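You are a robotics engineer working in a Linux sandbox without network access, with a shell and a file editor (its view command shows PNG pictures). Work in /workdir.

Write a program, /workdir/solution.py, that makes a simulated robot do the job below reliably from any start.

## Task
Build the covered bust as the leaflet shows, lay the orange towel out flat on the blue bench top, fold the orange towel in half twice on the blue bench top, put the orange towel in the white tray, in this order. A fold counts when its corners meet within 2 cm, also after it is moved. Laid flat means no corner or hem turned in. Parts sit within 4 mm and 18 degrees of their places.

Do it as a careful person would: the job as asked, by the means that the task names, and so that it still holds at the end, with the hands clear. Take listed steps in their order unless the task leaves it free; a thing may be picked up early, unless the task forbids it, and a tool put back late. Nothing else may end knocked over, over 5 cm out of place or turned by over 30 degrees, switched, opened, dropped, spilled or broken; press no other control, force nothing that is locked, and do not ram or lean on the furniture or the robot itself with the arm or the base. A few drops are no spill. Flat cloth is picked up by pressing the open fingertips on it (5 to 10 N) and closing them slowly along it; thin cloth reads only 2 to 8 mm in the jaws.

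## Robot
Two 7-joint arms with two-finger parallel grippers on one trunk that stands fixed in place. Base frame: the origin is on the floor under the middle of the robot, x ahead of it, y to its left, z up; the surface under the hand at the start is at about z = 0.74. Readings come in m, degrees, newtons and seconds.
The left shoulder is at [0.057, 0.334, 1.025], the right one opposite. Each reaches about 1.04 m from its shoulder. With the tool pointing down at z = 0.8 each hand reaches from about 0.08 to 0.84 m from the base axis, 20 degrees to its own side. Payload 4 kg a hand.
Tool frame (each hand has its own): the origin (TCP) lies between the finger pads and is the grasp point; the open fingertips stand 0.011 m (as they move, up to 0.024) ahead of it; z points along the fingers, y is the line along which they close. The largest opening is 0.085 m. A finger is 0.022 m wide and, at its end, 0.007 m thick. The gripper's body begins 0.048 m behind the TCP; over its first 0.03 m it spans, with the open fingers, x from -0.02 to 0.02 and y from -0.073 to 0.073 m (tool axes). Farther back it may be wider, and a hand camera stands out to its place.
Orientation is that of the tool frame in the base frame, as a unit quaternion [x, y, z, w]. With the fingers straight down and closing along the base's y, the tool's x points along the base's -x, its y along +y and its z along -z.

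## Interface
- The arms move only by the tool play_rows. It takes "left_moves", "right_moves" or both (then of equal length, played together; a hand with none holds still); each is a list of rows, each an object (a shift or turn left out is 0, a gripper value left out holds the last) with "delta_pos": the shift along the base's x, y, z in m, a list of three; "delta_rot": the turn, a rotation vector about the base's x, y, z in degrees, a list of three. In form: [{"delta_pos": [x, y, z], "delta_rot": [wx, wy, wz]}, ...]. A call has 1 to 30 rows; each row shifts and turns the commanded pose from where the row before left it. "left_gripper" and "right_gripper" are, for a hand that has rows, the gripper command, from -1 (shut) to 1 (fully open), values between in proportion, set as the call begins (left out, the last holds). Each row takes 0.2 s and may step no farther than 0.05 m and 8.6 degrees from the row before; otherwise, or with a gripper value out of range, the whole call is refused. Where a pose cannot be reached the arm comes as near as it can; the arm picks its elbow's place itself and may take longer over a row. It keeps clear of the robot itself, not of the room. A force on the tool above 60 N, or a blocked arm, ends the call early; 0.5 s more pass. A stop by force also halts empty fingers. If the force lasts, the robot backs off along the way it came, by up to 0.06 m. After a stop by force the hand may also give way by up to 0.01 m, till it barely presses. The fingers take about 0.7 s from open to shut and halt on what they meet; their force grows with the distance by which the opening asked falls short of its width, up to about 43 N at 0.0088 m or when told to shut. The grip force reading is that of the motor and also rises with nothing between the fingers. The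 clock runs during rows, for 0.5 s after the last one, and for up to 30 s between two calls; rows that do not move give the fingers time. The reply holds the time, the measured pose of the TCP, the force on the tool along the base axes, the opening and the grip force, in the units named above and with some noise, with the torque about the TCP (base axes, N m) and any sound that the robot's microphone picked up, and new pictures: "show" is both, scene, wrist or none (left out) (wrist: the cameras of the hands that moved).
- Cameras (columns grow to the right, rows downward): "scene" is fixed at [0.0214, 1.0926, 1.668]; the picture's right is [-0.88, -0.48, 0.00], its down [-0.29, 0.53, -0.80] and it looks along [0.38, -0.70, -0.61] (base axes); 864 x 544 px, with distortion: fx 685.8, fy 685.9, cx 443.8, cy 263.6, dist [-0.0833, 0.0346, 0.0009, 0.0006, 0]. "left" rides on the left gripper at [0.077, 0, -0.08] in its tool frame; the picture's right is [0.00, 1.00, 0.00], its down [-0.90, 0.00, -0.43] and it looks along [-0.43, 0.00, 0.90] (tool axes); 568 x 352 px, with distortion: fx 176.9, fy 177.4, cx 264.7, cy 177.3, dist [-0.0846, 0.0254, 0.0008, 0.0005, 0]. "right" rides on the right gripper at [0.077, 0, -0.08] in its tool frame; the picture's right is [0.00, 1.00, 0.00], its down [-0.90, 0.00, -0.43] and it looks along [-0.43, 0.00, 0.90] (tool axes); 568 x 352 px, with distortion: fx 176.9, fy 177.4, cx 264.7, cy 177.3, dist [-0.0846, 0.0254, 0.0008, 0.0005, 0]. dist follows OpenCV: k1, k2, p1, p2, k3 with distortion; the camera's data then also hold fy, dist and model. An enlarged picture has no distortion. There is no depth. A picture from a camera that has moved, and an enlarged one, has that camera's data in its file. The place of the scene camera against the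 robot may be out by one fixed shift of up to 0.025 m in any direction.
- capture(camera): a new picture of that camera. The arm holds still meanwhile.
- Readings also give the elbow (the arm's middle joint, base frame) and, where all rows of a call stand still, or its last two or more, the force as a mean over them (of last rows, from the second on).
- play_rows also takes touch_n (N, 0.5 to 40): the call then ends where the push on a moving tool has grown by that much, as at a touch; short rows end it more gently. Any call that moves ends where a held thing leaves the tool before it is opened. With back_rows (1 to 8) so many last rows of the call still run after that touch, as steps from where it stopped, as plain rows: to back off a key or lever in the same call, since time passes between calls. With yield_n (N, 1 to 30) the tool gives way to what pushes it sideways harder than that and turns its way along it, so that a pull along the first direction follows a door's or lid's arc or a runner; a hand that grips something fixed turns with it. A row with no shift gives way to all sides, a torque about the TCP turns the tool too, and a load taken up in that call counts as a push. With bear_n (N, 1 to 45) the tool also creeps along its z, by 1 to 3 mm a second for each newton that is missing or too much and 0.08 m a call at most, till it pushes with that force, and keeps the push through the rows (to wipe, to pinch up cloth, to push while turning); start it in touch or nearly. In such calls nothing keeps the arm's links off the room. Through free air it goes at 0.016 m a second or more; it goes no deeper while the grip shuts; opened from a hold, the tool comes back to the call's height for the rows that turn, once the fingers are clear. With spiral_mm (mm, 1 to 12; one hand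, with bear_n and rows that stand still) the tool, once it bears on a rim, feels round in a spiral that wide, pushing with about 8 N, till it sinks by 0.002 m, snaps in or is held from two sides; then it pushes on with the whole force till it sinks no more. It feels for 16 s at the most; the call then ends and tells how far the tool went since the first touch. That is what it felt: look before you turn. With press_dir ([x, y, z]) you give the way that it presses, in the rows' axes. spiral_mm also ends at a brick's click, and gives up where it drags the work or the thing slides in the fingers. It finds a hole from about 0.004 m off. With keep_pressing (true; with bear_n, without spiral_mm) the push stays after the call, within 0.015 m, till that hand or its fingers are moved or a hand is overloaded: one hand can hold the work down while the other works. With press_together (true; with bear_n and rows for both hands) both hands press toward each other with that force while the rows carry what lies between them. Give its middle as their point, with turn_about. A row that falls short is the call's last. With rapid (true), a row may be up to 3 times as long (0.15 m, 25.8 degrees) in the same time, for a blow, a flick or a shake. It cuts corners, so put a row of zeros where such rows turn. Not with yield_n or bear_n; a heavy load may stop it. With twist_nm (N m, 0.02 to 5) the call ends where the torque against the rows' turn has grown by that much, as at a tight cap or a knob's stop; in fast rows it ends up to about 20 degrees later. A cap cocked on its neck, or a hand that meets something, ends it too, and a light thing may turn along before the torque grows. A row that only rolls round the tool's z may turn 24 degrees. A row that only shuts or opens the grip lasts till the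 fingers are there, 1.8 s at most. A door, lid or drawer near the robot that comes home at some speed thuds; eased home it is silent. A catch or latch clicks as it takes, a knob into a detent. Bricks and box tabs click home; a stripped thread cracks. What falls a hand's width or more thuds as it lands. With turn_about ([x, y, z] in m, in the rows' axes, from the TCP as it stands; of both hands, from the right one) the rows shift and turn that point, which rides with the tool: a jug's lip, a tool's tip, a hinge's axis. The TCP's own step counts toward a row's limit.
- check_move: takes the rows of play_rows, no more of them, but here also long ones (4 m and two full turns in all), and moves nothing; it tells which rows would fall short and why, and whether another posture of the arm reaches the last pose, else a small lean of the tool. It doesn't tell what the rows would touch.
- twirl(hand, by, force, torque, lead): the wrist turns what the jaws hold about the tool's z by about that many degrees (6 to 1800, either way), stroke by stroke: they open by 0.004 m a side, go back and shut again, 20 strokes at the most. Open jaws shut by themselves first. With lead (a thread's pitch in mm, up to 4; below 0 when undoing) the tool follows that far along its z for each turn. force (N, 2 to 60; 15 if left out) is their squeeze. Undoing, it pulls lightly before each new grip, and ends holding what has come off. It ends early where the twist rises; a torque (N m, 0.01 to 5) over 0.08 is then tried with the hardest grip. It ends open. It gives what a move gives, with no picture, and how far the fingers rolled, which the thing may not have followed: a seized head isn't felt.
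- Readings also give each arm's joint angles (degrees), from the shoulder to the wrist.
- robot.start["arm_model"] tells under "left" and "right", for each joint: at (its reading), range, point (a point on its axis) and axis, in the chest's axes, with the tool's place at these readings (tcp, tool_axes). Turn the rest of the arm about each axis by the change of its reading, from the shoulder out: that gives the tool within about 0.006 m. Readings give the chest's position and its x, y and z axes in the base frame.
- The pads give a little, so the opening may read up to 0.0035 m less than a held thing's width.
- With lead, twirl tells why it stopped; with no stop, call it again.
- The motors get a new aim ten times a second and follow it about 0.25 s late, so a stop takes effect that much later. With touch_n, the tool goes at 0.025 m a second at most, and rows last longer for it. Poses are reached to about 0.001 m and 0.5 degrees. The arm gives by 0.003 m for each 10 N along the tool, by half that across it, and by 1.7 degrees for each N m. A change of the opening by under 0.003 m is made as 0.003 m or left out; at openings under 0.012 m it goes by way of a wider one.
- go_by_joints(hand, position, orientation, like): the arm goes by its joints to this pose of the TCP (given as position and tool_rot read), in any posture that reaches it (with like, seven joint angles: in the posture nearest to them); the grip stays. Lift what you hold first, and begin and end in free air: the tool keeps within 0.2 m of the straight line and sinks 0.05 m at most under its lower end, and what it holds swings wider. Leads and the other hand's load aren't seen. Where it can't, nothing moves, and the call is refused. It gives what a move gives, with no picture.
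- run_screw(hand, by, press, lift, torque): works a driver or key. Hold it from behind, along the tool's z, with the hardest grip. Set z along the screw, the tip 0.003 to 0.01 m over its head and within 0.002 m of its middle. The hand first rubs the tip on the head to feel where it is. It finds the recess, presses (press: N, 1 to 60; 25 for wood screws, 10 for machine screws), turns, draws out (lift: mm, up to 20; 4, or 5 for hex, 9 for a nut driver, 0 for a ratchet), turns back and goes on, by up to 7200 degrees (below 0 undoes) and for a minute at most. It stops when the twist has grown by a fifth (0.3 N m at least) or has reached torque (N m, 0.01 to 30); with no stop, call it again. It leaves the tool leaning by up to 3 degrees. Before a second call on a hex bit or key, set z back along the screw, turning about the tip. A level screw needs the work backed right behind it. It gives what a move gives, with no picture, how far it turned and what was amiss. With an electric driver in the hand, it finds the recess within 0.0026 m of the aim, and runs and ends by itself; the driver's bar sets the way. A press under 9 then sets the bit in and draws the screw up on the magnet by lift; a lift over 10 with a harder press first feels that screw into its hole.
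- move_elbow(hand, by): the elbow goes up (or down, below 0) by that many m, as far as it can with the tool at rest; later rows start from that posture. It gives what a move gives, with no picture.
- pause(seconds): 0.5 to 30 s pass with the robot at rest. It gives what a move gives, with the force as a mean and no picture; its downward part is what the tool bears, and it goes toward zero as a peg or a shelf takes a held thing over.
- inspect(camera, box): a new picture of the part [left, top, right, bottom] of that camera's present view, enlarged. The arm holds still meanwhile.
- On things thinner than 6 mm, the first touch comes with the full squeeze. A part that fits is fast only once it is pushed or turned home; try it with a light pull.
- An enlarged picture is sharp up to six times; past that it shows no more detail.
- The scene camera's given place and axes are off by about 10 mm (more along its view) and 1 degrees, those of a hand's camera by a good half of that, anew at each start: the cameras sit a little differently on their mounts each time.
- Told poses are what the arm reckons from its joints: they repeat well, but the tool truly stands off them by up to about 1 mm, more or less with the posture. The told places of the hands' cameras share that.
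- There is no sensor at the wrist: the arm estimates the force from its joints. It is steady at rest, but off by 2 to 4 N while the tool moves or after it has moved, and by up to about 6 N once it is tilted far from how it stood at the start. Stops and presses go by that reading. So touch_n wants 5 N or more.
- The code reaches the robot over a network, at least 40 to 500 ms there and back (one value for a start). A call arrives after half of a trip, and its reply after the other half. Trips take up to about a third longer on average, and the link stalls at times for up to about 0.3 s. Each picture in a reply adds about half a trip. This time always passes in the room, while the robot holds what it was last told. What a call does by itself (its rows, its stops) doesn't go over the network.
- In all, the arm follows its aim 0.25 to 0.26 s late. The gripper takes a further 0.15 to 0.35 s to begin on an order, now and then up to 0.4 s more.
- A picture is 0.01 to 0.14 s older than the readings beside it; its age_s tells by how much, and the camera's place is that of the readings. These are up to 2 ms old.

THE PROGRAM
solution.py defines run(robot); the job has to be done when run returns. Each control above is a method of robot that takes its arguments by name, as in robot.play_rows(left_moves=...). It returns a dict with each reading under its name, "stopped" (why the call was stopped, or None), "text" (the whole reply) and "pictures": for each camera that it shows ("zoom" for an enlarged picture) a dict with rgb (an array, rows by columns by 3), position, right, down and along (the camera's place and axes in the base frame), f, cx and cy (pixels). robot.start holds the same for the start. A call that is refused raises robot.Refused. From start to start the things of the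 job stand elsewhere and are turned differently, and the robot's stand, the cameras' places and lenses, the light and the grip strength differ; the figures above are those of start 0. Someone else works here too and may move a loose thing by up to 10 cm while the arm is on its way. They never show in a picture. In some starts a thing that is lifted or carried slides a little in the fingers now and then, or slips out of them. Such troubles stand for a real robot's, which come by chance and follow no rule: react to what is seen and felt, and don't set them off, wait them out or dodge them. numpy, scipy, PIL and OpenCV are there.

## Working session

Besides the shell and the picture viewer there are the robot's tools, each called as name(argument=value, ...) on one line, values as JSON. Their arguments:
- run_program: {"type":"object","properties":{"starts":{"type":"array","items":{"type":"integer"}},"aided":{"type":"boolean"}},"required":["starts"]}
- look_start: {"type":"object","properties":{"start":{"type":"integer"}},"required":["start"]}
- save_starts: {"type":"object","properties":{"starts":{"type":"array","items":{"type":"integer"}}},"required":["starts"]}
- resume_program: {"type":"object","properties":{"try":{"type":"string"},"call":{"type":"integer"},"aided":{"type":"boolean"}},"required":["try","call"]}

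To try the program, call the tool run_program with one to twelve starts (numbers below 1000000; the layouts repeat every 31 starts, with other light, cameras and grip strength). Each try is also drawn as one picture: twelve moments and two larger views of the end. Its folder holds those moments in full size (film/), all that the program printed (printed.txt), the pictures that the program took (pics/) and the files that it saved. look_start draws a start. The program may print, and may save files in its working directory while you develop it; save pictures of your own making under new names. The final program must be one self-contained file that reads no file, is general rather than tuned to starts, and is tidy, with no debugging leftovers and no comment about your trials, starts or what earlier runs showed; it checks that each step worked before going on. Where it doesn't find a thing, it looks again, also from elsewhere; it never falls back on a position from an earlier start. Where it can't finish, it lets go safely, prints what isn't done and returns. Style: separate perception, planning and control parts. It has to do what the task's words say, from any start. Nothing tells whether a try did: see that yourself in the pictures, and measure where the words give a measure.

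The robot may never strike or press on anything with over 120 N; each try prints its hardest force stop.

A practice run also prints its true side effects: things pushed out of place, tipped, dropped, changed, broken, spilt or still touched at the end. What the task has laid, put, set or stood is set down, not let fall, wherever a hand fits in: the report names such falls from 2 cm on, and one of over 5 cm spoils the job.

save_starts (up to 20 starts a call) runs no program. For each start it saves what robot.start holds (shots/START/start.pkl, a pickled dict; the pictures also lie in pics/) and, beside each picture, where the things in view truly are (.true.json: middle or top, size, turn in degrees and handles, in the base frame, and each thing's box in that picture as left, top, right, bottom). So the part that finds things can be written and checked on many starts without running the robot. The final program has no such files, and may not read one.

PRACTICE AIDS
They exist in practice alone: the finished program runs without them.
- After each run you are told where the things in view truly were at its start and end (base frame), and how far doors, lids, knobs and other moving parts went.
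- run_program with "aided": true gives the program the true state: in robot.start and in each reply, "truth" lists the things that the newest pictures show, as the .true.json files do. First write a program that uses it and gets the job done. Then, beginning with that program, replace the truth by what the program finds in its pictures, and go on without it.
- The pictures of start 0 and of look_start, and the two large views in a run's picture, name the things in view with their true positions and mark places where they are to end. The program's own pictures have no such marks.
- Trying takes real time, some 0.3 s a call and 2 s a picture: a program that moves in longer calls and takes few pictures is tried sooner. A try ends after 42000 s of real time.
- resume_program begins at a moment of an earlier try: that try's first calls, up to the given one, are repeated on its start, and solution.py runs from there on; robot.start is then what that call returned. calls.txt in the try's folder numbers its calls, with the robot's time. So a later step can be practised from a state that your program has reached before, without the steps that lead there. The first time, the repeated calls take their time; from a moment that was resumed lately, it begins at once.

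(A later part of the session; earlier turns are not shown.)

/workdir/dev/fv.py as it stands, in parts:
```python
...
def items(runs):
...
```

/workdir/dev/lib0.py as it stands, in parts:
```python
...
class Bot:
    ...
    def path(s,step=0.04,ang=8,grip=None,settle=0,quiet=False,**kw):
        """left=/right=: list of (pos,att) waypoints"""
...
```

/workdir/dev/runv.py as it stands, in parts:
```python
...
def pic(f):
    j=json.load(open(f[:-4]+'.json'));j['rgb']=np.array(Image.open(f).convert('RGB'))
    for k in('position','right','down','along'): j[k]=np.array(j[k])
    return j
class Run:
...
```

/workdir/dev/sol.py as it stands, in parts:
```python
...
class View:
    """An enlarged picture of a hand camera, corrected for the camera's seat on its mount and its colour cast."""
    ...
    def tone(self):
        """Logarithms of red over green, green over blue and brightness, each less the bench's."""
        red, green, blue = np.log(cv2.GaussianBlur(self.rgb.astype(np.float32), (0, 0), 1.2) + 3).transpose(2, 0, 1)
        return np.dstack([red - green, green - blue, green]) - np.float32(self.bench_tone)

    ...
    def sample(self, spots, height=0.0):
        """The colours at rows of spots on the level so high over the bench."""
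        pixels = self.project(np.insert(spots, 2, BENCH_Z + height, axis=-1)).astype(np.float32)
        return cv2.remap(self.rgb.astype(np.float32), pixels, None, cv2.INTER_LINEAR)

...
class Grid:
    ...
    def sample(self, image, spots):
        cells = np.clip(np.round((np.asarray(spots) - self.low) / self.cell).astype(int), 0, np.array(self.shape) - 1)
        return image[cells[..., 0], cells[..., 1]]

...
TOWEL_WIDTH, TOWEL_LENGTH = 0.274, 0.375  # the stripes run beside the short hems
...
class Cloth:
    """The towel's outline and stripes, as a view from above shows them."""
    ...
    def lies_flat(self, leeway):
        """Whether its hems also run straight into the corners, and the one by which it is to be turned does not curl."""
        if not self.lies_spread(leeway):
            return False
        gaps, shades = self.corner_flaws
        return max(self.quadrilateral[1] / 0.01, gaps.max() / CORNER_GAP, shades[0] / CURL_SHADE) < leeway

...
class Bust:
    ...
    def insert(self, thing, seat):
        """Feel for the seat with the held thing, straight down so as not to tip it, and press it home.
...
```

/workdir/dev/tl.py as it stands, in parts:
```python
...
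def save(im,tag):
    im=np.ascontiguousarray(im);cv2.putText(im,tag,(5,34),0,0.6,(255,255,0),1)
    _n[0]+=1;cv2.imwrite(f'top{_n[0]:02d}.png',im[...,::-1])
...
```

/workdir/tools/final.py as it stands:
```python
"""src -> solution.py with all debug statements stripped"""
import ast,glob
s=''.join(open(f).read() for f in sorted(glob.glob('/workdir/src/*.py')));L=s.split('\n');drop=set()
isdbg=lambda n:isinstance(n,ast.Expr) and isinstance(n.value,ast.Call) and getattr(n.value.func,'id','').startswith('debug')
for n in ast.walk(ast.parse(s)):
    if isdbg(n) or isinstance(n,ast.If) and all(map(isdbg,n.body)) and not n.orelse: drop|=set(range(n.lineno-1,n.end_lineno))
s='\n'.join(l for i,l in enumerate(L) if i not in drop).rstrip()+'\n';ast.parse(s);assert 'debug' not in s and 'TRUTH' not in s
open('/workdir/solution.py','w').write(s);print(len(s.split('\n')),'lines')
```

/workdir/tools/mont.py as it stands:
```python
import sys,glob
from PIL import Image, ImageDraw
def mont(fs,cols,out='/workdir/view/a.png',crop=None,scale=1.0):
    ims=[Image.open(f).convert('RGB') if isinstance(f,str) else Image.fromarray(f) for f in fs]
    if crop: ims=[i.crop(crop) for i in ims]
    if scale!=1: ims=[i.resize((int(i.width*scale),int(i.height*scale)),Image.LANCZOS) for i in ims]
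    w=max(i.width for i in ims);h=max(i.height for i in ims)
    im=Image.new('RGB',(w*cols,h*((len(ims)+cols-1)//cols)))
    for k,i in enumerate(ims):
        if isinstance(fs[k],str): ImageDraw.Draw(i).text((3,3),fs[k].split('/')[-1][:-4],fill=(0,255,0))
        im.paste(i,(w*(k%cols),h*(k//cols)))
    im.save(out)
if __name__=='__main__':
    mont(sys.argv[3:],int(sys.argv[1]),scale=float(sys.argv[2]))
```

```bash
cd /workdir; python3 tools/final.py && python3 tools/lint.py; wc -l solution.py; grep -n -i "debug\|truth\|open(\|pickle\|trial\|start [0-9]" solution.py | head; python3 -c "import ast;ast.parse(open('solution.py').read())"; rm -rf dev/src_v9; cp -r src dev/src_v9; cp solution.py dev/final_v9.py; diff dev/final_v7.py solution.py
```

```text
2334 lines
2334 lines; longest 142 ; >130: 16 ; debug 0
2333 solution.py
710:    def lies_open(self):
2214:        if cloth.lies_open() and cloth.quadrilateral[1] < 0.018 and self.smooth(cloth):
2216:        self.lays.append(cloth.lies_open())
2218:        pairs = [pair for pair in (long_side_pinches if cloth.lies_open() else hem_pinches)(cloth)
422c422
<     return heading(axes[:, 1] * np.sign(axes[:, 1] @ spots.mean(axis=0)))
---
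>     return heading(axes[:, 1] * np.sign(axes[:, 1] @ spots.mean(axis=0))) + 1  # the taller letters skew the line by a degree
569c569,570
< CURL_SHADE = 0.3  # in the logarithm of the lightness
---
> CURL_SHADE, FOLDED_CURL_SHADE = 0.3, 0.2  # in the logarithm of the lightness
> CORNER_GAP = 0.008  # by which the outline may round off a corner that is not turned in
686,687c687,697
<     def lies_flat(self):
<         """Whether the outline is the whole towel's rectangle, with its long side across the bench."""
---
>     @cached_property
>     def corner_flaws(self):
>         """For each corner of the open towel: how far the outline falls short of it, and its shade."""
>         (ahead, left), gaps = self.box.axes, cKDTree(self.outline).query(self.quadrilateral[0])[0]
>         return gaps, np.array([self.corner_shade(x * ahead, y * left) for x, y in ((-1, 1), (-1, -1), (1, -1), (1, 1))])
> 
>     def lies_spread(self, leeway):
>         """Whether the outline is the whole towel's rectangle, with its long side across the bench and no corner under it.
> 
>         A corner may still curl up: it then falls short too, but it is shaded.
>         """
690c700,708
<         return self.whole and off < 0.012 and np.abs(sides - [TOWEL_WIDTH, TOWEL_LENGTH] * 2).max() < 0.008
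---
>         return (self.whole and off < 0.016 and np.abs(sides - [TOWEL_WIDTH, TOWEL_LENGTH] * 2).max() < 0.008
>                 and all(gap < leeway * CORNER_GAP or shade > CURL_SHADE for gap, shade in zip(*self.corner_flaws)))
> 
>     def lies_flat(self, leeway):
>         """Whether its hems also run straight into the corners, and the one by which it is to be turned does not curl."""
>         if not self.lies_spread(leeway):
>             return False
>         gaps, shades = self.corner_flaws
>         return max(self.quadrilateral[1] / 0.01, gaps.max() / CORNER_GAP, shades[0] / CURL_SHADE) < leeway
728,729c746,750
<     def lies_quartered(self, creases):
<         """Whether the towel lies folded twice, with its creases on those two sides and its four corners together."""
---
>     def lies_quartered(self, creases, leeway):
>         """Whether the towel lies folded twice, with its creases on those two sides and its four corners together.
> 
>         Shade is no sign of a curl while the striped end faces away from the robot.
>         """
733c754,757
<         return (self.whole and all(abs(self.span(end, aside) - TOWEL_LENGTH / 2) < 0.009 for aside in (-0.04, 0.04))
---
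>         flapped_back = np.sum(self.grid.spots(self.stripes) @ end < (self.outline @ end).max() - 2 * STRIPES_INSET) > 150
>         curled = end[0] < 0.7 and self.corner_shade(end, side) > leeway * FOLDED_CURL_SHADE
>         return (self.whole and not flapped_back and not curled
>                 and all(abs(self.span(end, aside) - TOWEL_LENGTH / 2) < 0.009 for aside in (-0.04, 0.04))
735c759
<                 and np.hypot(max(abs(wider), beyond_side), beyond_end) < 0.0115 and self.corner_shade(end, side) < CURL_SHADE)
---
>                 and np.hypot(max(abs(wider), beyond_side), beyond_end) < 0.0115)
1277a1302,1316
> def corner_strokes(cloth, site):
>     """For the near and the far corners of the open towel, paths on which the shut fingertips sweep out over them."""
>     corners, (ahead, left) = cloth.quadrilateral[0], cloth.box.axes
>     for way, ends in ((-1, corners[[0, 1]]), (1, corners[[3, 2]])):
>         paths = {}
>         for (hand, side), corner in zip(SIDE.items(), ends):
>             outward = unit(way * ahead + side * left)
>             path = [hand_over(hand, corner - inset * outward, height, side * (90 + way * 45), site)
>                     for inset, height in ((0.045, 0.12), (0.045, 0.02), (0.026, 0.011), (0.009, 0.003))]
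>             if workable({hand: path}, site.columns, 0):
>                 paths[hand] = path
>         if paths:
>             yield paths
> 
> 
1941c1980,1981
< STEPS = 200
---
> STEPS = 220
> STRICT_STEPS = 60  # after so many, a small flaw at a corner is more and more put up with
1953c1993
<         self.held_side, self.dragged, self.missed, self.misses = None, set(), [], 0
---
>         self.held_side, self.dragged, self.stroked, self.missed, self.misses = None, set(), False, [], 0
1961,1962c2001,2002
<             cloth = self.see()
<             if self.creases is not None and cloth.lies_quartered(self.creases):
---
>             cloth, leeway = self.see(), max(step / STRICT_STEPS, 1)
>             if self.creases is not None and cloth.lies_quartered(self.creases, leeway):
1969c2009,2011
<             elif not (cloth.lies_flat() and self.fold(cloth)):
---
>             elif cloth.lies_spread(leeway) and not self.stroked:
>                 self.stroke_corners(cloth)
>             elif not (cloth.lies_flat(leeway) and self.fold(cloth)):
2079c2121
<         self.near, self.held_side, self.dragged, self.missed = near, held_side, set(), []
---
>         self.near, self.held_side, self.dragged, self.stroked, self.missed = near, held_side, set(), False, []
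2147a2190,2199
>     def stroke_corners(self, cloth):
>         """Stroke the open towel's corners outward and press them, since a curled one would be tucked in by the folds."""
>         arms, self.stroked = self.arms, True
>         for paths in corner_strokes(cloth, self.site):
>             arms.make_way(paths)
>             if (arms.follow({hand: path[:2] for hand, path in paths.items()}, step=0.03, opening=0)
>                     and arms.follow({hand: path[2:] for hand, path in paths.items()}, step=0.006)):
>                 arms.grip(paths, 0, rest=4, bear_n=6, press_dir=DOWN)
>             arms.follow({hand: [leaned_to_reach(hand, *raised(arms.waypoint(hand), by)) for by in (0.02, 0.12)] for hand in paths}, step=0.02)
> 
2154a2207
>         self.stroked = False
```

run_program(starts=[110,111,112,113,114,115,116,117,118,119], aided=false)

```text
start 110: the program ran to its end; ended at 585 s after 295 calls; force stops 0; side effects: none; picture: runs/139_start110/film.png
truly, at the start (base frame, m): walnut plinth middle [0.442, 0.34, 0.761], turned 124.0 degrees; grey bust neck middle [0.585, 0.153, 0.772], turned 114.0 degrees; grey bust head middle [0.374, 0.125, 0.773], turned 159.0 degrees; clear dust cover middle [0.58, 0.453, 0.825], turned 15.0 degrees; orange towel middle [0.523, -0.063, 0.761], its own corners [[0.492, -0.03, 0.741], [0.595, 0.031, 0.756], [0.571, -0.063, 0.764], [0.447, -0.184, 0.741]], 28% lying open; blue bench top top [0.67, 0.0, 0.74], turned -90.0 degrees; white tray top [0.51, -0.37, 0.744], turned -90.0 degrees; bust stand middle [0.615, 0.29, 0.757], turned -90.0 degrees; white tray middle [0.51, -0.37, 0.755], turned -90.0 degrees; leaflet middle [0.794, -0.104, 0.873], turned -90.0 degrees
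truly, at the end (base frame, m): walnut plinth middle [0.614, 0.268, 0.781], turned 90.0 degrees; grey bust neck middle [0.614, 0.274, 0.814], turned -89.0 degrees; grey bust head middle [0.613, 0.3, 0.863], turned -89.0 degrees; clear dust cover middle [0.616, 0.29, 0.839], turned 14.0 degrees; orange towel middle [0.508, -0.365, 0.748], its own corners [[0.424, -0.297, 0.745], [0.421, -0.299, 0.747], [0.415, -0.304, 0.747], [0.418, -0.303, 0.749]], 27% lying open; blue bench top top [0.67, 0.0, 0.74], turned -90.0 degrees; white tray top [0.51, -0.37, 0.744], turned -90.0 degrees; white tray middle [0.51, -0.37, 0.755], turned -90.0 degrees; bust stand middle [0.615, 0.29, 0.757], turned -90.0 degrees
The covered bust is built, and the folded towel lies in the tray.

start 111: the program ran to its end; ended at 877 s after 451 calls; force stops 0; side effects: none; picture: runs/139_start111/film.png
truly, at the start (base frame, m): walnut plinth middle [0.601, 0.162, 0.761], turned 174.0 degrees; grey bust neck middle [0.639, 0.076, 0.772], turned -17.0 degrees; grey bust head middle [0.49, 0.196, 0.773], turned -108.0 degrees; clear dust cover middle [0.689, 0.457, 0.825], turned -153.0 degrees; orange towel middle [0.735, -0.092, 0.759], its own corners [[0.711, -0.057, 0.741], [0.793, -0.006, 0.769], [0.769, -0.093, 0.766], [0.64, -0.213, 0.741]], 31% lying open; blue bench top top [0.77, -0.05, 0.74], turned -90.0 degrees; white tray top [0.61, -0.42, 0.744], turned -90.0 degrees; bust stand middle [0.715, 0.24, 0.757], turned -90.0 degrees
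truly, at the end (base frame, m): walnut plinth middle [0.716, 0.218, 0.781], turned -180.0 degrees; grey bust neck middle [0.716, 0.223, 0.814], turned -90.0 degrees; grey bust head middle [0.716, 0.25, 0.863], turned -90.0 degrees; clear dust cover middle [0.715, 0.24, 0.839], turned -155.0 degrees; orange towel middle [0.608, -0.42, 0.748], its own corners [[0.515, -0.356, 0.754], [0.515, -0.358, 0.75], [0.515, -0.36, 0.748], [0.52, -0.362, 0.746]], 26% lying open; blue bench top top [0.77, -0.05, 0.74], turned -90.0 degrees; white tray top [0.61, -0.42, 0.744], turned -90.0 degrees; white tray middle [0.61, -0.42, 0.755], turned -90.0 degrees
The covered bust is built, and the folded towel lies in the tray.

start 112: the program ran to its end; ended at 6417 s after 3049 calls; force stops 0; side effects: none; picture: runs/139_start112/film.png
truly, at the start (base frame, m): walnut plinth middle [0.44, 0.299, 0.761], turned 96.0 degrees; grey bust neck middle [0.49, 0.057, 0.772], turned 28.0 degrees; grey bust head middle [0.643, 0.008, 0.773], turned 115.0 degrees; clear dust cover middle [0.599, 0.302, 0.825], turned -73.0 degrees; orange towel middle [0.677, -0.194, 0.756], its own corners [[0.636, -0.161, 0.741], [0.724, -0.086, 0.757], [0.723, -0.206, 0.779], [0.623, -0.326, 0.741]], 32% lying open; blue bench top top [0.72, -0.15, 0.74], turned -90.0 degrees; white tray top [0.56, -0.52, 0.744], turned -90.0 degrees; bust stand middle [0.665, 0.14, 0.757], turned -90.0 degrees
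truly, at the end (base frame, m): walnut plinth middle [0.666, 0.117, 0.781], turned 90.0 degrees; grey bust neck middle [0.666, 0.122, 0.814], turned -91.0 degrees; grey bust head middle [0.666, 0.148, 0.863], turned -90.0 degrees; clear dust cover middle [0.665, 0.138, 0.839], turned -73.0 degrees; orange towel middle [0.545, -0.513, 0.748], its own corners [[0.454, -0.448, 0.751], [0.458, -0.446, 0.752], [0.462, -0.446, 0.745], [0.453, -0.453, 0.749]], 27% lying open; blue bench top top [0.72, -0.15, 0.74], turned -90.0 degrees; white tray top [0.56, -0.52, 0.744], turned -90.0 degrees; white tray middle [0.56, -0.52, 0.755], turned -90.0 degrees
The covered bust is built, and the folded towel lies in the tray.

start 113: the program ran to its end; ended at 640 s after 305 calls; force stops 0; side effects: none; picture: runs/139_start113/film.png
truly, at the start (base frame, m): walnut plinth middle [0.46, 0.297, 0.761], turned -70.0 degrees; grey bust neck middle [0.447, 0.055, 0.772], turned -116.0 degrees; grey bust head middle [0.47, 0.369, 0.773], turned -11.0 degrees; clear dust cover middle [0.638, 0.391, 0.825], turned 91.0 degrees; orange towel middle [0.547, -0.064, 0.759], its own corners [[0.526, -0.031, 0.741], [0.61, 0.027, 0.754], [0.611, -0.065, 0.759], [0.505, -0.195, 0.741]], 31% lying open; blue bench top top [0.67, -0.05, 0.74], turned -90.0 degrees; white tray top [0.51, -0.42, 0.744], turned -90.0 degrees; bust stand middle [0.615, 0.24, 0.757], turned -90.0 degrees; leaflet middle [0.785, -0.152, 0.873], turned -85.0 degrees
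truly, at the end (base frame, m): walnut plinth middle [0.615, 0.218, 0.781], turned -90.0 degrees; grey bust neck middle [0.614, 0.223, 0.814], turned -90.0 degrees; grey bust head middle [0.614, 0.249, 0.863], turned -90.0 degrees; clear dust cover middle [0.615, 0.239, 0.839], turned 91.0 degrees; orange towel middle [0.508, -0.418, 0.748], its own corners [[0.419, -0.358, 0.745], [0.417, -0.361, 0.745], [0.414, -0.358, 0.755], [0.417, -0.357, 0.756]], 26% lying open; blue bench top top [0.67, -0.05, 0.74], turned -90.0 degrees; white tray top [0.51, -0.42, 0.744], turned -90.0 degrees; white tray middle [0.51, -0.42, 0.755], turned -90.0 degrees; bust stand middle [0.615, 0.24, 0.757], turned -90.0 degrees
The covered bust is built, and the folded towel lies in the tray.

start 114: the program ran to its end; ended at 625 s after 300 calls; force stops 0; side effects: none; picture: runs/139_start114/film.png
truly, at the start (base frame, m): walnut plinth middle [0.46, 0.253, 0.761], turned -178.0 degrees; grey bust neck middle [0.636, 0.161, 0.772], turned 78.0 degrees; grey bust head middle [0.415, 0.151, 0.773], turned 131.0 degrees; clear dust cover middle [0.632, 0.497, 0.825], turned 115.0 degrees; orange towel middle [0.596, -0.116, 0.758], its own corners [[0.573, -0.071, 0.741], [0.693, -0.043, 0.752], [0.64, -0.135, 0.765], [0.506, -0.229, 0.741]], 31% lying open; blue bench top top [0.72, 0.0, 0.74], turned -90.0 degrees; white tray top [0.56, -0.37, 0.744], turned -90.0 degrees; bust stand middle [0.665, 0.29, 0.757], turned -90.0 degrees; white tray middle [0.56, -0.37, 0.755], turned -90.0 degrees
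truly, at the end (base frame, m): walnut plinth middle [0.666, 0.268, 0.781], turned 179.0 degrees; grey bust neck middle [0.666, 0.274, 0.814], turned -91.0 degrees; grey bust head middle [0.666, 0.3, 0.863], turned -91.0 degrees; clear dust cover middle [0.664, 0.291, 0.839], turned 115.0 degrees; orange towel middle [0.561, -0.375, 0.748], its own corners [[0.467, -0.309, 0.75], [0.467, -0.312, 0.748], [0.469, -0.32, 0.747], [0.473, -0.321, 0.745]], 27% lying open; blue bench top top [0.72, 0.0, 0.74], turned -90.0 degrees; white tray top [0.56, -0.37, 0.744], turned -90.0 degrees; white tray middle [0.56, -0.37, 0.755], turned -90.0 degrees; bust stand middle [0.665, 0.29, 0.757], turned -90.0 degrees
The covered bust is built, and the folded towel lies in the tray.

start 115: the program ran to its end; ended at 1323 s after 616 calls; force stops 0; side effects: none; picture: runs/139_start115/film.png
truly, at the start (base frame, m): walnut plinth middle [0.574, 0.04, 0.761], turned -67.0 degrees; grey bust neck middle [0.655, -0.012, 0.772], turned 135.0 degrees; grey bust head middle [0.456, 0.101, 0.773], turned -57.0 degrees; clear dust cover middle [0.577, 0.326, 0.825], turned -127.0 degrees; orange towel middle [0.654, -0.228, 0.758], its own corners [[0.637, -0.184, 0.741], [0.76, -0.161, 0.758], [0.701, -0.265, 0.774], [0.575, -0.326, 0.741]], 31% lying open; blue bench top top [0.77, -0.15, 0.74], turned -90.0 degrees; white tray top [0.61, -0.52, 0.744], turned -90.0 degrees; bust stand middle [0.715, 0.14, 0.757], turned -90.0 degrees; white tray middle [0.61, -0.52, 0.755], turned -90.0 degrees
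truly, at the end (base frame, m): walnut plinth middle [0.715, 0.118, 0.781], turned -90.0 degrees; grey bust neck middle [0.715, 0.123, 0.814], turned -91.0 degrees; grey bust head middle [0.715, 0.15, 0.863], turned -90.0 degrees; clear dust cover middle [0.715, 0.139, 0.839], turned -127.0 degrees; orange towel middle [0.599, -0.516, 0.748], its own corners [[0.506, -0.453, 0.751], [0.509, -0.452, 0.751], [0.515, -0.451, 0.745], [0.508, -0.457, 0.745]], 27% lying open; blue bench top top [0.77, -0.15, 0.74], turned -90.0 degrees; white tray top [0.61, -0.52, 0.744], turned -90.0 degrees
The covered bust is built, and the folded towel lies in the tray.

start 116: the program ran to its end; ended at 2731 s after 1114 calls; force stops 0; side effects: none; picture: runs/139_start116/film.png
truly, at the start (base frame, m): walnut plinth middle [0.535, 0.202, 0.761], turned 75.0 degrees; grey bust neck middle [0.606, 0.31, 0.772], turned 83.0 degrees; grey bust head middle [0.483, 0.294, 0.773], turned -131.0 degrees; clear dust cover middle [0.621, 0.481, 0.825], turned -40.0 degrees; orange towel middle [0.649, -0.062, 0.759], its own corners [[0.625, -0.018, 0.741], [0.741, -0.022, 0.762], [0.68, -0.075, 0.75], [0.545, -0.146, 0.741]], 27% lying open; blue bench top top [0.77, 0.0, 0.74], turned -90.0 degrees; white tray top [0.61, -0.37, 0.744], turned -90.0 degrees; bust stand middle [0.715, 0.29, 0.757], turned -90.0 degrees
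truly, at the end (base frame, m): walnut plinth middle [0.716, 0.268, 0.781], turned 89.0 degrees; grey bust neck middle [0.716, 0.272, 0.814], turned -91.0 degrees; grey bust head middle [0.716, 0.298, 0.863], turned -89.0 degrees; clear dust cover middle [0.714, 0.288, 0.839], turned -40.0 degrees; orange towel middle [0.604, -0.373, 0.748], its own corners [[0.518, -0.312, 0.745], [0.512, -0.314, 0.745], [0.508, -0.317, 0.748], [0.51, -0.318, 0.753]], 26% lying open; blue bench top top [0.77, 0.0, 0.74], turned -90.0 degrees; white tray top [0.61, -0.37, 0.744], turned -90.0 degrees; white tray middle [0.61, -0.37, 0.755], turned -90.0 degrees
The covered bust is built, and the folded towel lies in the tray.

start 117: the program ran to its end; ended at 3382 s after 1601 calls; force stops 0; side effects: none; picture: runs/139_start117/film.png
truly, at the start (base frame, m): walnut plinth middle [0.489, 0.493, 0.761], turned 112.0 degrees; grey bust neck middle [0.539, 0.384, 0.772], turned -19.0 degrees; grey bust head middle [0.547, 0.192, 0.773], turned 16.0 degrees; clear dust cover middle [0.691, 0.552, 0.825], turned 144.0 degrees; orange towel middle [0.688, 0.005, 0.76], its own corners [[0.649, 0.039, 0.741], [0.744, 0.107, 0.755], [0.741, 0.004, 0.763], [0.633, -0.119, 0.741]], 30% lying open; blue bench top top [0.77, 0.05, 0.74], turned -90.0 degrees; white tray top [0.61, -0.32, 0.744], turned -90.0 degrees; bust stand middle [0.715, 0.34, 0.757], turned -90.0 degrees
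truly, at the end (base frame, m): walnut plinth middle [0.716, 0.319, 0.781], turned 90.0 degrees; grey bust neck middle [0.715, 0.324, 0.814], turned -90.0 degrees; grey bust head middle [0.715, 0.351, 0.863], turned -90.0 degrees; clear dust cover middle [0.716, 0.339, 0.839], turned 143.0 degrees; orange towel middle [0.602, -0.318, 0.748], its own corners [[0.51, -0.259, 0.745], [0.516, -0.259, 0.745], [0.505, -0.256, 0.749], [0.506, -0.258, 0.746]], 26% lying open; blue bench top top [0.77, 0.05, 0.74], turned -90.0 degrees; white tray top [0.61, -0.32, 0.744], turned -90.0 degrees; white tray middle [0.61, -0.32, 0.755], turned -90.0 degrees
The covered bust is built, and the folded towel lies in the tray.

start 118: the program ran to its end; ended at 962 s after 458 calls; force stops 0; side effects: none; picture: runs/139_start118/film.png
truly, at the start (base frame, m): walnut plinth middle [0.455, 0.346, 0.761], turned 31.0 degrees; grey bust neck middle [0.642, 0.028, 0.772], turned -121.0 degrees; grey bust head middle [0.443, 0.088, 0.773], turned -87.0 degrees; clear dust cover middle [0.618, 0.363, 0.825], turned 91.0 degrees; orange towel middle [0.651, -0.16, 0.757], its own corners [[0.62, -0.114, 0.741], [0.742, -0.123, 0.763], [0.682, -0.193, 0.784], [0.555, -0.259, 0.741]], 29% lying open; blue bench top top [0.72, -0.1, 0.74], turned -90.0 degrees; white tray top [0.56, -0.47, 0.744], turned -90.0 degrees; bust stand middle [0.665, 0.19, 0.757], turned -90.0 degrees; white tray middle [0.56, -0.47, 0.755], turned -90.0 degrees
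truly, at the end (base frame, m): walnut plinth middle [0.666, 0.167, 0.781], turned 0.0 degrees; grey bust neck middle [0.666, 0.172, 0.814], turned -89.0 degrees; grey bust head middle [0.666, 0.197, 0.863], turned -89.0 degrees; clear dust cover middle [0.665, 0.188, 0.839], turned 91.0 degrees; orange towel middle [0.562, -0.469, 0.748], its own corners [[0.474, -0.402, 0.757], [0.471, -0.404, 0.755], [0.474, -0.405, 0.747], [0.475, -0.406, 0.745]], 26% lying open; blue bench top top [0.72, -0.1, 0.74], turned -90.0 degrees; white tray top [0.56, -0.47, 0.744], turned -90.0 degrees; white tray middle [0.56, -0.47, 0.755], turned -90.0 degrees
The covered bust is built, and the folded towel lies in the tray.

start 119: the program ran to its end; ended at 705 s after 322 calls; force stops 0; side effects: none; picture: runs/139_start119/film.png
truly, at the start (base frame, m): walnut plinth middle [0.489, 0.448, 0.761], turned -137.0 degrees; grey bust neck middle [0.53, 0.346, 0.772], turned -8.0 degrees; grey bust head middle [0.546, 0.137, 0.773], turned -37.0 degrees; clear dust cover middle [0.685, 0.467, 0.825], turned -89.0 degrees; orange towel middle [0.666, -0.085, 0.758], its own corners [[0.637, -0.037, 0.741], [0.765, -0.006, 0.751], [0.728, -0.091, 0.771], [0.587, -0.192, 0.741]], 31% lying open; blue bench top top [0.77, 0.0, 0.74], turned -90.0 degrees; white tray top [0.61, -0.37, 0.744], turned -90.0 degrees; bust stand middle [0.715, 0.29, 0.757], turned -90.0 degrees; white tray middle [0.61, -0.37, 0.755], turned -90.0 degrees
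truly, at the end (base frame, m): walnut plinth middle [0.715, 0.269, 0.781], turned -90.0 degrees; grey bust neck middle [0.715, 0.274, 0.814], turned -91.0 degrees; grey bust head middle [0.715, 0.3, 0.863], turned -90.0 degrees; clear dust cover middle [0.716, 0.292, 0.839], turned -90.0 degrees; orange towel middle [0.605, -0.363, 0.748], its own corners [[0.523, -0.296, 0.745], [0.518, -0.3, 0.747], [0.512, -0.299, 0.749], [0.515, -0.298, 0.759]], 27% lying open; blue bench top top [0.77, 0.0, 0.74], turned -90.0 degrees; white tray top [0.61, -0.37, 0.744], turned -90.0 degrees; white tray middle [0.61, -0.37, 0.755], turned -90.0 degrees
The covered bust is built, and the folded towel lies in the tray.
```

```bash
cd /workdir; cat > /tmp/m139.py <<'EOF'
import numpy as np
D={
110:([0.615,0.29],[[0.614,0.268],[0.614,0.274],[0.613,0.3]],[[0.424,-0.297,0.745],[0.421,-0.299,0.747],[0.415,-0.304,0.747],[0.418,-0.303,0.749]]),
111:([0.715,0.24],[[0.716,0.218],[0.716,0.223],[0.716,0.25]],[[0.515,-0.356,0.754],[0.515,-0.358,0.75],[0.515,-0.36,0.748],[0.52,-0.362,0.746]]),
112:([0.665,0.14],[[0.666,0.117],[0.666,0.122],[0.666,0.148]],[[0.454,-0.448,0.751],[0.458,-0.446,0.752],[0.462,-0.446,0.745],[0.453,-0.453,0.749]]),
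113:([0.615,0.24],[[0.615,0.218],[0.614,0.223],[0.614,0.249]],[[0.419,-0.358,0.745],[0.417,-0.361,0.745],[0.414,-0.358,0.755],[0.417,-0.357,0.756]]),
114:([0.665,0.29],[[0.666,0.268],[0.666,0.274],[0.666,0.3]],[[0.467,-0.309,0.75],[0.467,-0.312,0.748],[0.469,-0.32,0.747],[0.473,-0.321,0.745]]),
115:([0.715,0.14],[[0.715,0.118],[0.715,0.123],[0.715,0.15]],[[0.506,-0.453,0.751],[0.509,-0.452,0.751],[0.515,-0.451,0.745],[0.508,-0.457,0.745]]),
116:([0.715,0.29],[[0.716,0.268],[0.716,0.272],[0.716,0.298]],[[0.518,-0.312,0.745],[0.512,-0.314,0.745],[0.508,-0.317,0.748],[0.51,-0.318,0.753]]),
117:([0.715,0.34],[[0.716,0.319],[0.715,0.324],[0.715,0.351]],[[0.51,-0.259,0.745],[0.516,-0.259,0.745],[0.505,-0.256,0.749],[0.506,-0.258,0.746]]),
118:([0.665,0.19],[[0.666,0.167],[0.666,0.172],[0.666,0.197]],[[0.474,-0.402,0.757],[0.471,-0.404,0.755],[0.474,-0.405,0.747],[0.475,-0.406,0.745]]),
119:([0.715,0.29],[[0.715,0.269],[0.715,0.274],[0.715,0.3]],[[0.523,-0.296,0.745],[0.518,-0.3,0.747],[0.512,-0.299,0.749],[0.515,-0.298,0.759]])}
for s,(st,p,c) in D.items():
    e=1000*np.linalg.norm(np.array(p)-st-np.array([[0,-.022],[0,-.0165],[0,.010]]),axis=1);c=np.array(c)
    print(s,'parts',e.round(1),'corners',round(1000*np.linalg.norm(c[:,None]-c,axis=2).max(),1))
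EOF
python3 /tmp/m139.py; cmp solution.py dev/final_v9.py && echo same; for s in 110 111 112 113 114 115 116 117 118 119; do echo "$s: $(cut -d' ' -f4 runs/139_start$s/calls.txt | sort | uniq -c | tr -s ' ' | tr '\n' ';')"; done; head -5 runs/139_start110/calls.txt; python3 - <<'EOF'
from PIL import Image
print(Image.open('/workdir/runs/139_start110/film.png').size)
import os
print(sorted(os.listdir('/workdir/runs/139_start110/film')))
EOF
```

```text
110 parts [1.  1.1 2. ] corners 11.6
111 parts [1.  1.1 1. ] corners 11.2
112 parts [1.4 1.8 2.2] corners 12.1
113 parts [0.  1.1 1.4] corners 11.7
114 parts [1.  1.1 1. ] corners 14.3
115 parts [0.  0.5 0. ] corners 11.0
116 parts [1.  1.8 2.2] corners 12.8
117 parts [1.4 0.5 1. ] corners 12.1
118 parts [1.4 1.8 3.2] corners 12.7
119 parts [1.  0.5 0. ] corners 16.2
same
110:  3 check_move; 14 go_by_joints; 90 inspect; 188 play_rows;
111:  40 check_move; 14 go_by_joints; 99 inspect; 298 play_rows;
112:  146 check_move; 76 go_by_joints; 423 inspect; 2404 play_rows;
113:  5 check_move; 14 go_by_joints; 88 inspect; 198 play_rows;
114:  3 check_move; 14 go_by_joints; 86 inspect; 197 play_rows;
115:  14 check_move; 18 go_by_joints; 122 inspect; 462 play_rows;
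116:  35 check_move; 26 go_by_joints; 191 inspect; 862 play_rows;
117:  49 check_move; 36 go_by_joints; 245 inspect; 1271 play_rows;
118:  9 check_move; 16 go_by_joints; 103 inspect; 330 play_rows;
119:  5 check_move; 14 go_by_joints; 93 inspect; 210 play_rows;
1 2.5 s play_rows
2 14.8 s go_by_joints
3 19.9 s go_by_joints
4 22.5 s play_rows
5 22.6 s inspect
(1280, 1000)
['00_0s.png', '01_31s.png', '02_63s.png', '03_89s.png', '04_116s.png', '05_149s.png', '06_189s.png', '07_241s.png', '08_305s.png', '09_380s.png', '10_473s.png', '11_585s.png']
```

View /workdir/runs/139_start112/film.png

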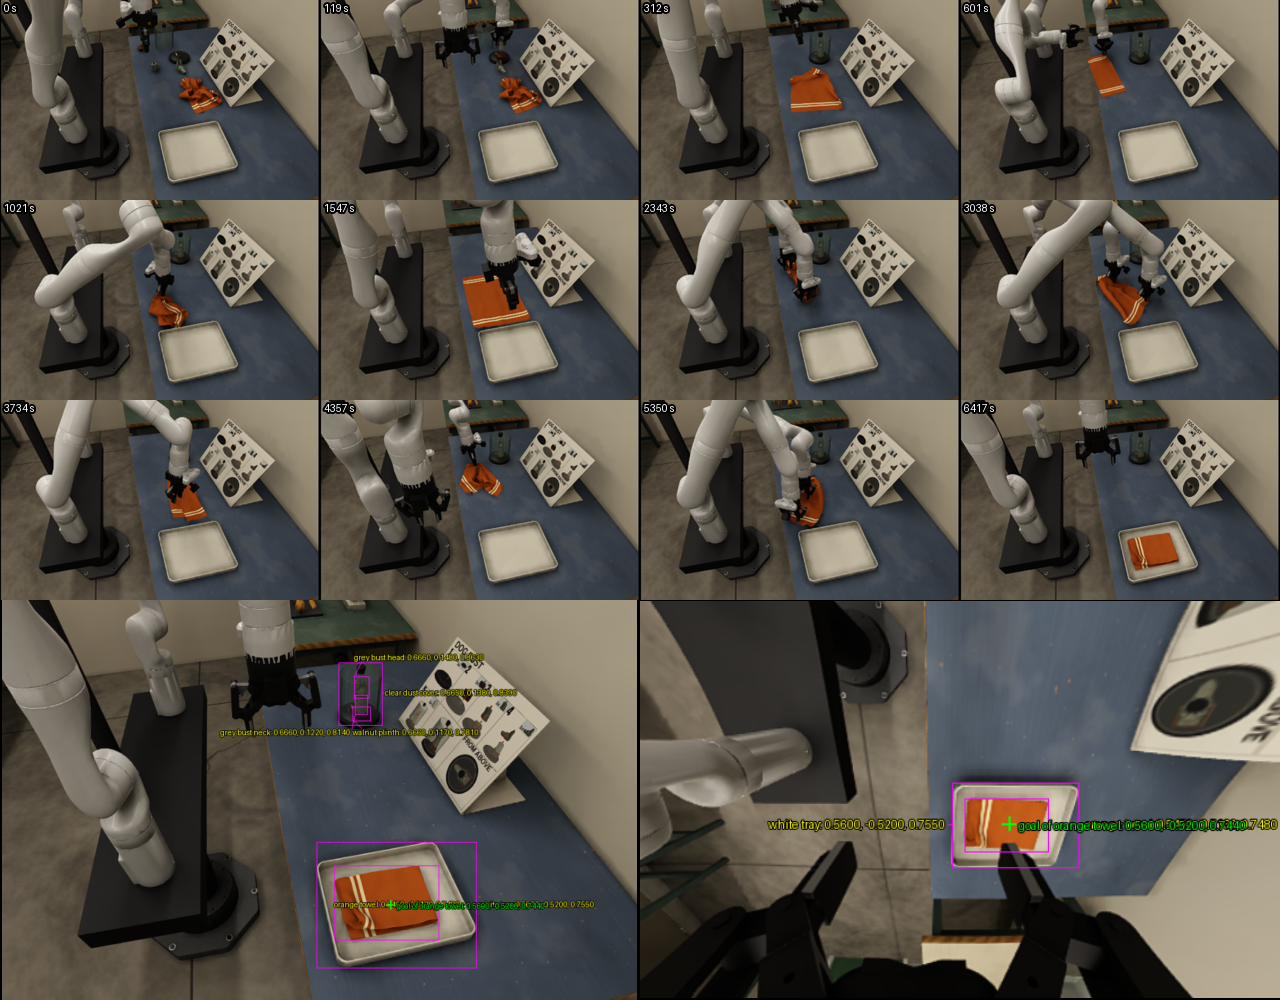

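```bash
cd /workdir; cat dev/runv.py; ls runs/139_start110/pics | tail -8; cat runs/139_start110/pics/$(ls runs/139_start110/pics | grep json | tail -2 | head -1) | head -c 900; echo; grep -n "def look" -A22 src/50_control.py
```

```text
import sys,json,glob,os,pickle;sys.path[:0]=['/workdir/dev','/workdir/tools']
import sol
sol.debug=lambda *a,**k:None
from sol import *
from mont import mont
from PIL import Image
def pic(f):
    j=json.load(open(f[:-4]+'.json'));j['rgb']=np.array(Image.open(f).convert('RGB'))
    for k in('position','right','down','along'): j[k]=np.array(j[k])
    return j
class Run:
    def __init__(s,d):
        s.d=d='/workdir/runs/'+d;s.files=sorted(glob.glob(d+'/pics/*_zoom.png'))
        c=d+'/cal.pkl'
        if not os.path.exists(c):
            P=[pic(f) for f in s.files[:48]];S={h:[P[8*i+4*k:8*i+4*k+4] for i in range(6)] for k,h in enumerate(SIDE)}
            pickle.dump(({h:fit_mount(S[h]) for h in SIDE},{h:find_bench_tone(sum(S[h],[])) for h in SIDE}),open(c,'wb'))
        s.mount,s.tone=pickle.load(open(c,'rb'))
    def view(s,n,h='left'): return View(pic(f'{s.d}/pics/{n:03d}_zoom.png'),s.mount[h],s.tone[h])
    def survey(s): return [View(pic(f),s.mount[h],s.tone[h]) for i,f in enumerate(s.files[:48]) for h in [list(SIDE)[i//4%2]]]
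304_zoom.json
304_zoom.png
327_zoom.json
327_zoom.png
330_zoom.json
330_zoom.png
335_zoom.json
335_zoom.png
{"position": [0.5064, -0.5586, 0.9046], "right": [-1.0, -0.0033, 0.0069], "down": [0.0054, 0.3379, 0.9412], "along": [-0.0055, 0.9412, -0.3379], "f": 348.9, "cx": 286.9, "cy": 265.0, "age_s": 0.04}
163:    def look(self, hand, target, radius):
164-        """An enlarged view of the hand's camera that takes in that radius round the target."""
165-        lens, rotation = self.lens[hand], self.rotation(hand)
166-        local = (rotation.inv().apply(target - self.position(hand)) - CAMERA_PLACE) @ CAMERA_AXES
167-        flat = local[:2] / local[2]
168-        flat *= 1 + lens["dist"][0] * (flat @ flat) + lens["dist"][1] * (flat @ flat) ** 2
169-        size = np.array(lens["rgb"].shape[1::-1])
170-        half = np.clip(radius * lens["f"] / local[2], size[1] / 12, size[1] / 2)
171-        middle = np.clip(flat * lens["f"] + [lens["cx"], lens["cy"]], half, size - half)
172-        return self._enlarge(hand, np.r_[middle - half, middle + half])
173-
174:    def look_around(self, hand):
175-        """Four overlapping views that take in what the hand's camera sees clear of the fingers."""
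176-        return [self._enlarge(hand, np.array([left, top, left + 216, top + 134]))
177-                for top in (0, 100) for left in (70, 244)]
178-
179-    def _enlarge(self, hand, box):
180-        reply = self.robot.inspect(camera=hand, box=np.round(box).astype(int).tolist())
181-        return View(reply["pictures"]["zoom"], self.mount[hand], self.bench_tone[hand])
182-
183-
```

```bash
cd /workdir; cat > /tmp/chk.py <<'EOF'
import sys;sys.path.insert(0,'/workdir/dev')
from runv import *
from PIL import ImageDraw
I=lambda x:np.round(1000*np.array(x)).astype(int)
tiles=[]
for s in range(110,120):
    R=Run(f'139_start{s}');found=None;seen=[]
    for f in R.files[::-1]:
        n=int(os.path.basename(f).split('_')[0]) ;p=pic(f)
        if p['along'][2]>-0.7 or p['position'][2]<1.05: continue
        o=p['position'];t=o+p['along']*(0.74-o[2])/p['along'][2]
        h='left' if p['right']@np.array([0,1,0])>2 else None
        h='left' if t[1]>0 else 'right'
        v=View(p,R.mount[h],R.tone[h]);c=Cloth(v,t)
        seen.append((n,round(c.area/(TOWEL_WIDTH*TOWEL_LENGTH),2)))
        if c.area>0.085 and c.whole: found=(n,v,c);break
    n,v,c=found
    q,off=c.quadrilateral;g,sh=c.corner_flaws
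    print(s,n,'flat',c.lies_flat(1),'off',I(off),'sides',I(np.linalg.norm(q-np.roll(q,1,axis=0),axis=1)),'gaps',I(g),'shade',sh.round(2),'near x',I(q[:,0].min()),'after',[a for _,a in seen[::-1]])
    xs=np.arange(0.17,-0.17,-0.001);ys=np.arange(0.22,-0.22,-0.001)
    sp=c.middle+np.dstack(np.meshgrid(ys,xs))[...,::-1]
    im=Image.fromarray(np.clip(v.sample(sp,0.002),0,255).astype(np.uint8));ImageDraw.Draw(im).text((4,4),str(s),fill=(255,255,0));tiles.append(im)
W,H=tiles[0].size;M=Image.new('RGB',(4*W,3*H))
for i,t in enumerate(tiles): M.paste(t,(i%4*W,i//4*H))
M.save('/workdir/view/flat139.png')
EOF
python3 /tmp/chk.py
```

```text
110 242 flat True off 5 sides [271 372 272 375] gaps [2 5 3 5] shade [0.11 0.06 0.08 0.23] near x 335 after [np.float64(0.99), np.float64(0.51), np.float64(0.26), np.float64(0.25), np.float64(0.25), np.float64(0.21), np.float64(0.26), np.float64(0.0)]
111 410 flat True off 5 sides [274 377 276 374] gaps [5 4 1 1] shade [0.12 0.09 0.19 0.08] near x 464 after [np.float64(1.01), np.float64(0.48), np.float64(0.26), np.float64(0.25), np.float64(0.25), np.float64(0.1), np.float64(0.26), np.float64(0.0)]
112 860 flat True off 5 sides [276 376 275 376] gaps [5 3 5 1] shade [0.16 0.28 0.12 0.1 ] near x 399 after [np.float64(1.01), np.float64(0.52), np.float64(0.52), np.float64(0.26), np.float64(0.33), np.float64(0.34), np.float64(0.39), np.float64(0.45), np.float64(0.41)]
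113 257 flat True off 5 sides [268 368 271 380] gaps [2 4 5 2] shade [0.07 0.23 0.12 0.09] near x 313 after [np.float64(0.99), np.float64(0.5), np.float64(0.26), np.float64(0.26), np.float64(0.26), np.float64(0.1), np.float64(0.26), np.float64(0.0)]
114 252 flat True off 5 sides [271 375 271 373] gaps [3 5 0 1] shade [0.13 0.04 0.08 0.12] near x 403 after [np.float64(0.99), np.float64(0.53), np.float64(0.26), np.float64(0.26), np.float64(0.26), np.float64(0.2), np.float64(0.27), np.float64(0.0)]
115 585 flat True off 4 sides [274 374 273 376] gaps [1 4 2 2] shade [0.08 0.03 0.05 0.07] near x 444 after [np.float64(1.0), np.float64(0.5), np.float64(0.26), np.float64(0.26), np.float64(0.26), np.float64(0.0), np.float64(0.26), np.float64(0.0)]
116 998 flat False off 7 sides [279 377 258 374] gaps [1 3 1 7] shade [0.11 0.15 0.38 0.17] near x 435 after [np.float64(0.98)]
117 902 flat True off 6 sides [276 377 274 376] gaps [1 1 4 6] shade [0.11 0.3  0.08 0.13] near x 428 after [np.float64(1.01), np.float64(0.52), np.float64(0.52), np.float64(0.27), np.float64(0.44), np.float64(0.52)]
118 421 flat True off 4 sides [273 371 277 374] gaps [4 3 0 1] shade [0.05 0.11 0.05 0.06] near x 416 after [np.float64(1.01), np.float64(0.47), np.float64(0.26), np.float64(0.26), np.float64(0.26), np.float64(0.01), np.float64(0.26), np.float64(0.0)]
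119 275 flat True off 6 sides [277 373 276 376] gaps [2 6 1 1] shade [0.14 0.11 0.07 0.08] near x 455 after [np.float64(1.01), np.float64(0.51), np.float64(0.26), np.float64(0.26), np.float64(0.25), np.float64(0.2), np.float64(0.26), np.float64(0.0)]
```

```bash
cd /workdir; rm -f runs/139_start11[267]/cal.pkl; sed -i "s#s.files=sorted(glob.glob(d+'/pics/\*_zoom.png'))#s.files=sorted(glob.glob(d+'/pics/*_zoom.png'),key=lambda f:int(os.path.basename(f).split('_')[0]))#" dev/runv.py; sed -i "s/\[a for _,a in seen\[::-1\]\]/[float(a) for _,a in seen[::-1]]/" /tmp/chk.py; python3 /tmp/chk.py; python3 - <<'EOF'
from PIL import Image,ImageDraw
T=[]
for s in range(110,120):
    im=Image.open(f'/workdir/runs/139_start{s}/film.png').crop((0,600,640,1000)).resize((480,300));ImageDraw.Draw(im).text((4,4),str(s),fill=(255,255,0));T.append(im)
M=Image.new('RGB',(4*480,3*300))
for i,t in enumerate(T): M.paste(t,(i%4*480,i//4*300))
M.save('/workdir/view/end139.png')
EOF
```

```text
110 242 flat True off 5 sides [271 372 272 375] gaps [2 5 3 5] shade [0.11 0.06 0.08 0.23] near x 335 after [0.99, 0.51, 0.26, 0.25, 0.25, 0.21, 0.26, 0.0]
111 410 flat True off 5 sides [274 377 276 374] gaps [5 4 1 1] shade [0.12 0.09 0.19 0.08] near x 464 after [1.01, 0.48, 0.26, 0.25, 0.25, 0.1, 0.26, 0.0]
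112 3050 flat True off 4 sides [277 375 273 374] gaps [4 3 1 1] shade [0.1  0.06 0.05 0.17] near x 414 after [1.01, 0.52, 0.26, 0.25, 0.25, 0.0, 0.27, 0.0]
113 257 flat True off 5 sides [268 368 271 380] gaps [2 4 5 2] shade [0.07 0.23 0.12 0.09] near x 313 after [0.99, 0.5, 0.26, 0.26, 0.26, 0.1, 0.26, 0.0]
114 252 flat True off 5 sides [271 375 271 373] gaps [3 5 0 1] shade [0.13 0.04 0.08 0.12] near x 403 after [0.99, 0.53, 0.26, 0.26, 0.26, 0.2, 0.27, 0.0]
115 585 flat True off 4 sides [274 374 273 376] gaps [1 4 2 2] shade [0.08 0.03 0.05 0.07] near x 444 after [1.0, 0.5, 0.26, 0.26, 0.26, 0.0, 0.26, 0.0]
116 1099 flat True off 5 sides [275 377 271 372] gaps [3 3 4 5] shade [0.08 0.06 0.12 0.13] near x 424 after [1.0, 0.49, 0.26, 0.26, 0.26, 0.2, 0.26, 0.0]
117 1586 flat True off 7 sides [275 375 274 378] gaps [7 1 0 3] shade [0.09 0.16 0.17 0.11] near x 480 after [1.01, 0.52, 0.26, 0.26, 0.26, 0.27, 0.26, 0.26, 0.0]
118 421 flat True off 4 sides [273 371 277 374] gaps [4 3 0 1] shade [0.05 0.11 0.05 0.06] near x 416 after [1.01, 0.47, 0.26, 0.26, 0.26, 0.01, 0.26, 0.0]
119 275 flat True off 6 sides [277 373 276 376] gaps [2 6 1 1] shade [0.14 0.11 0.07 0.08] near x 455 after [1.01, 0.51, 0.26, 0.26, 0.25, 0.2, 0.26, 0.0]
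```

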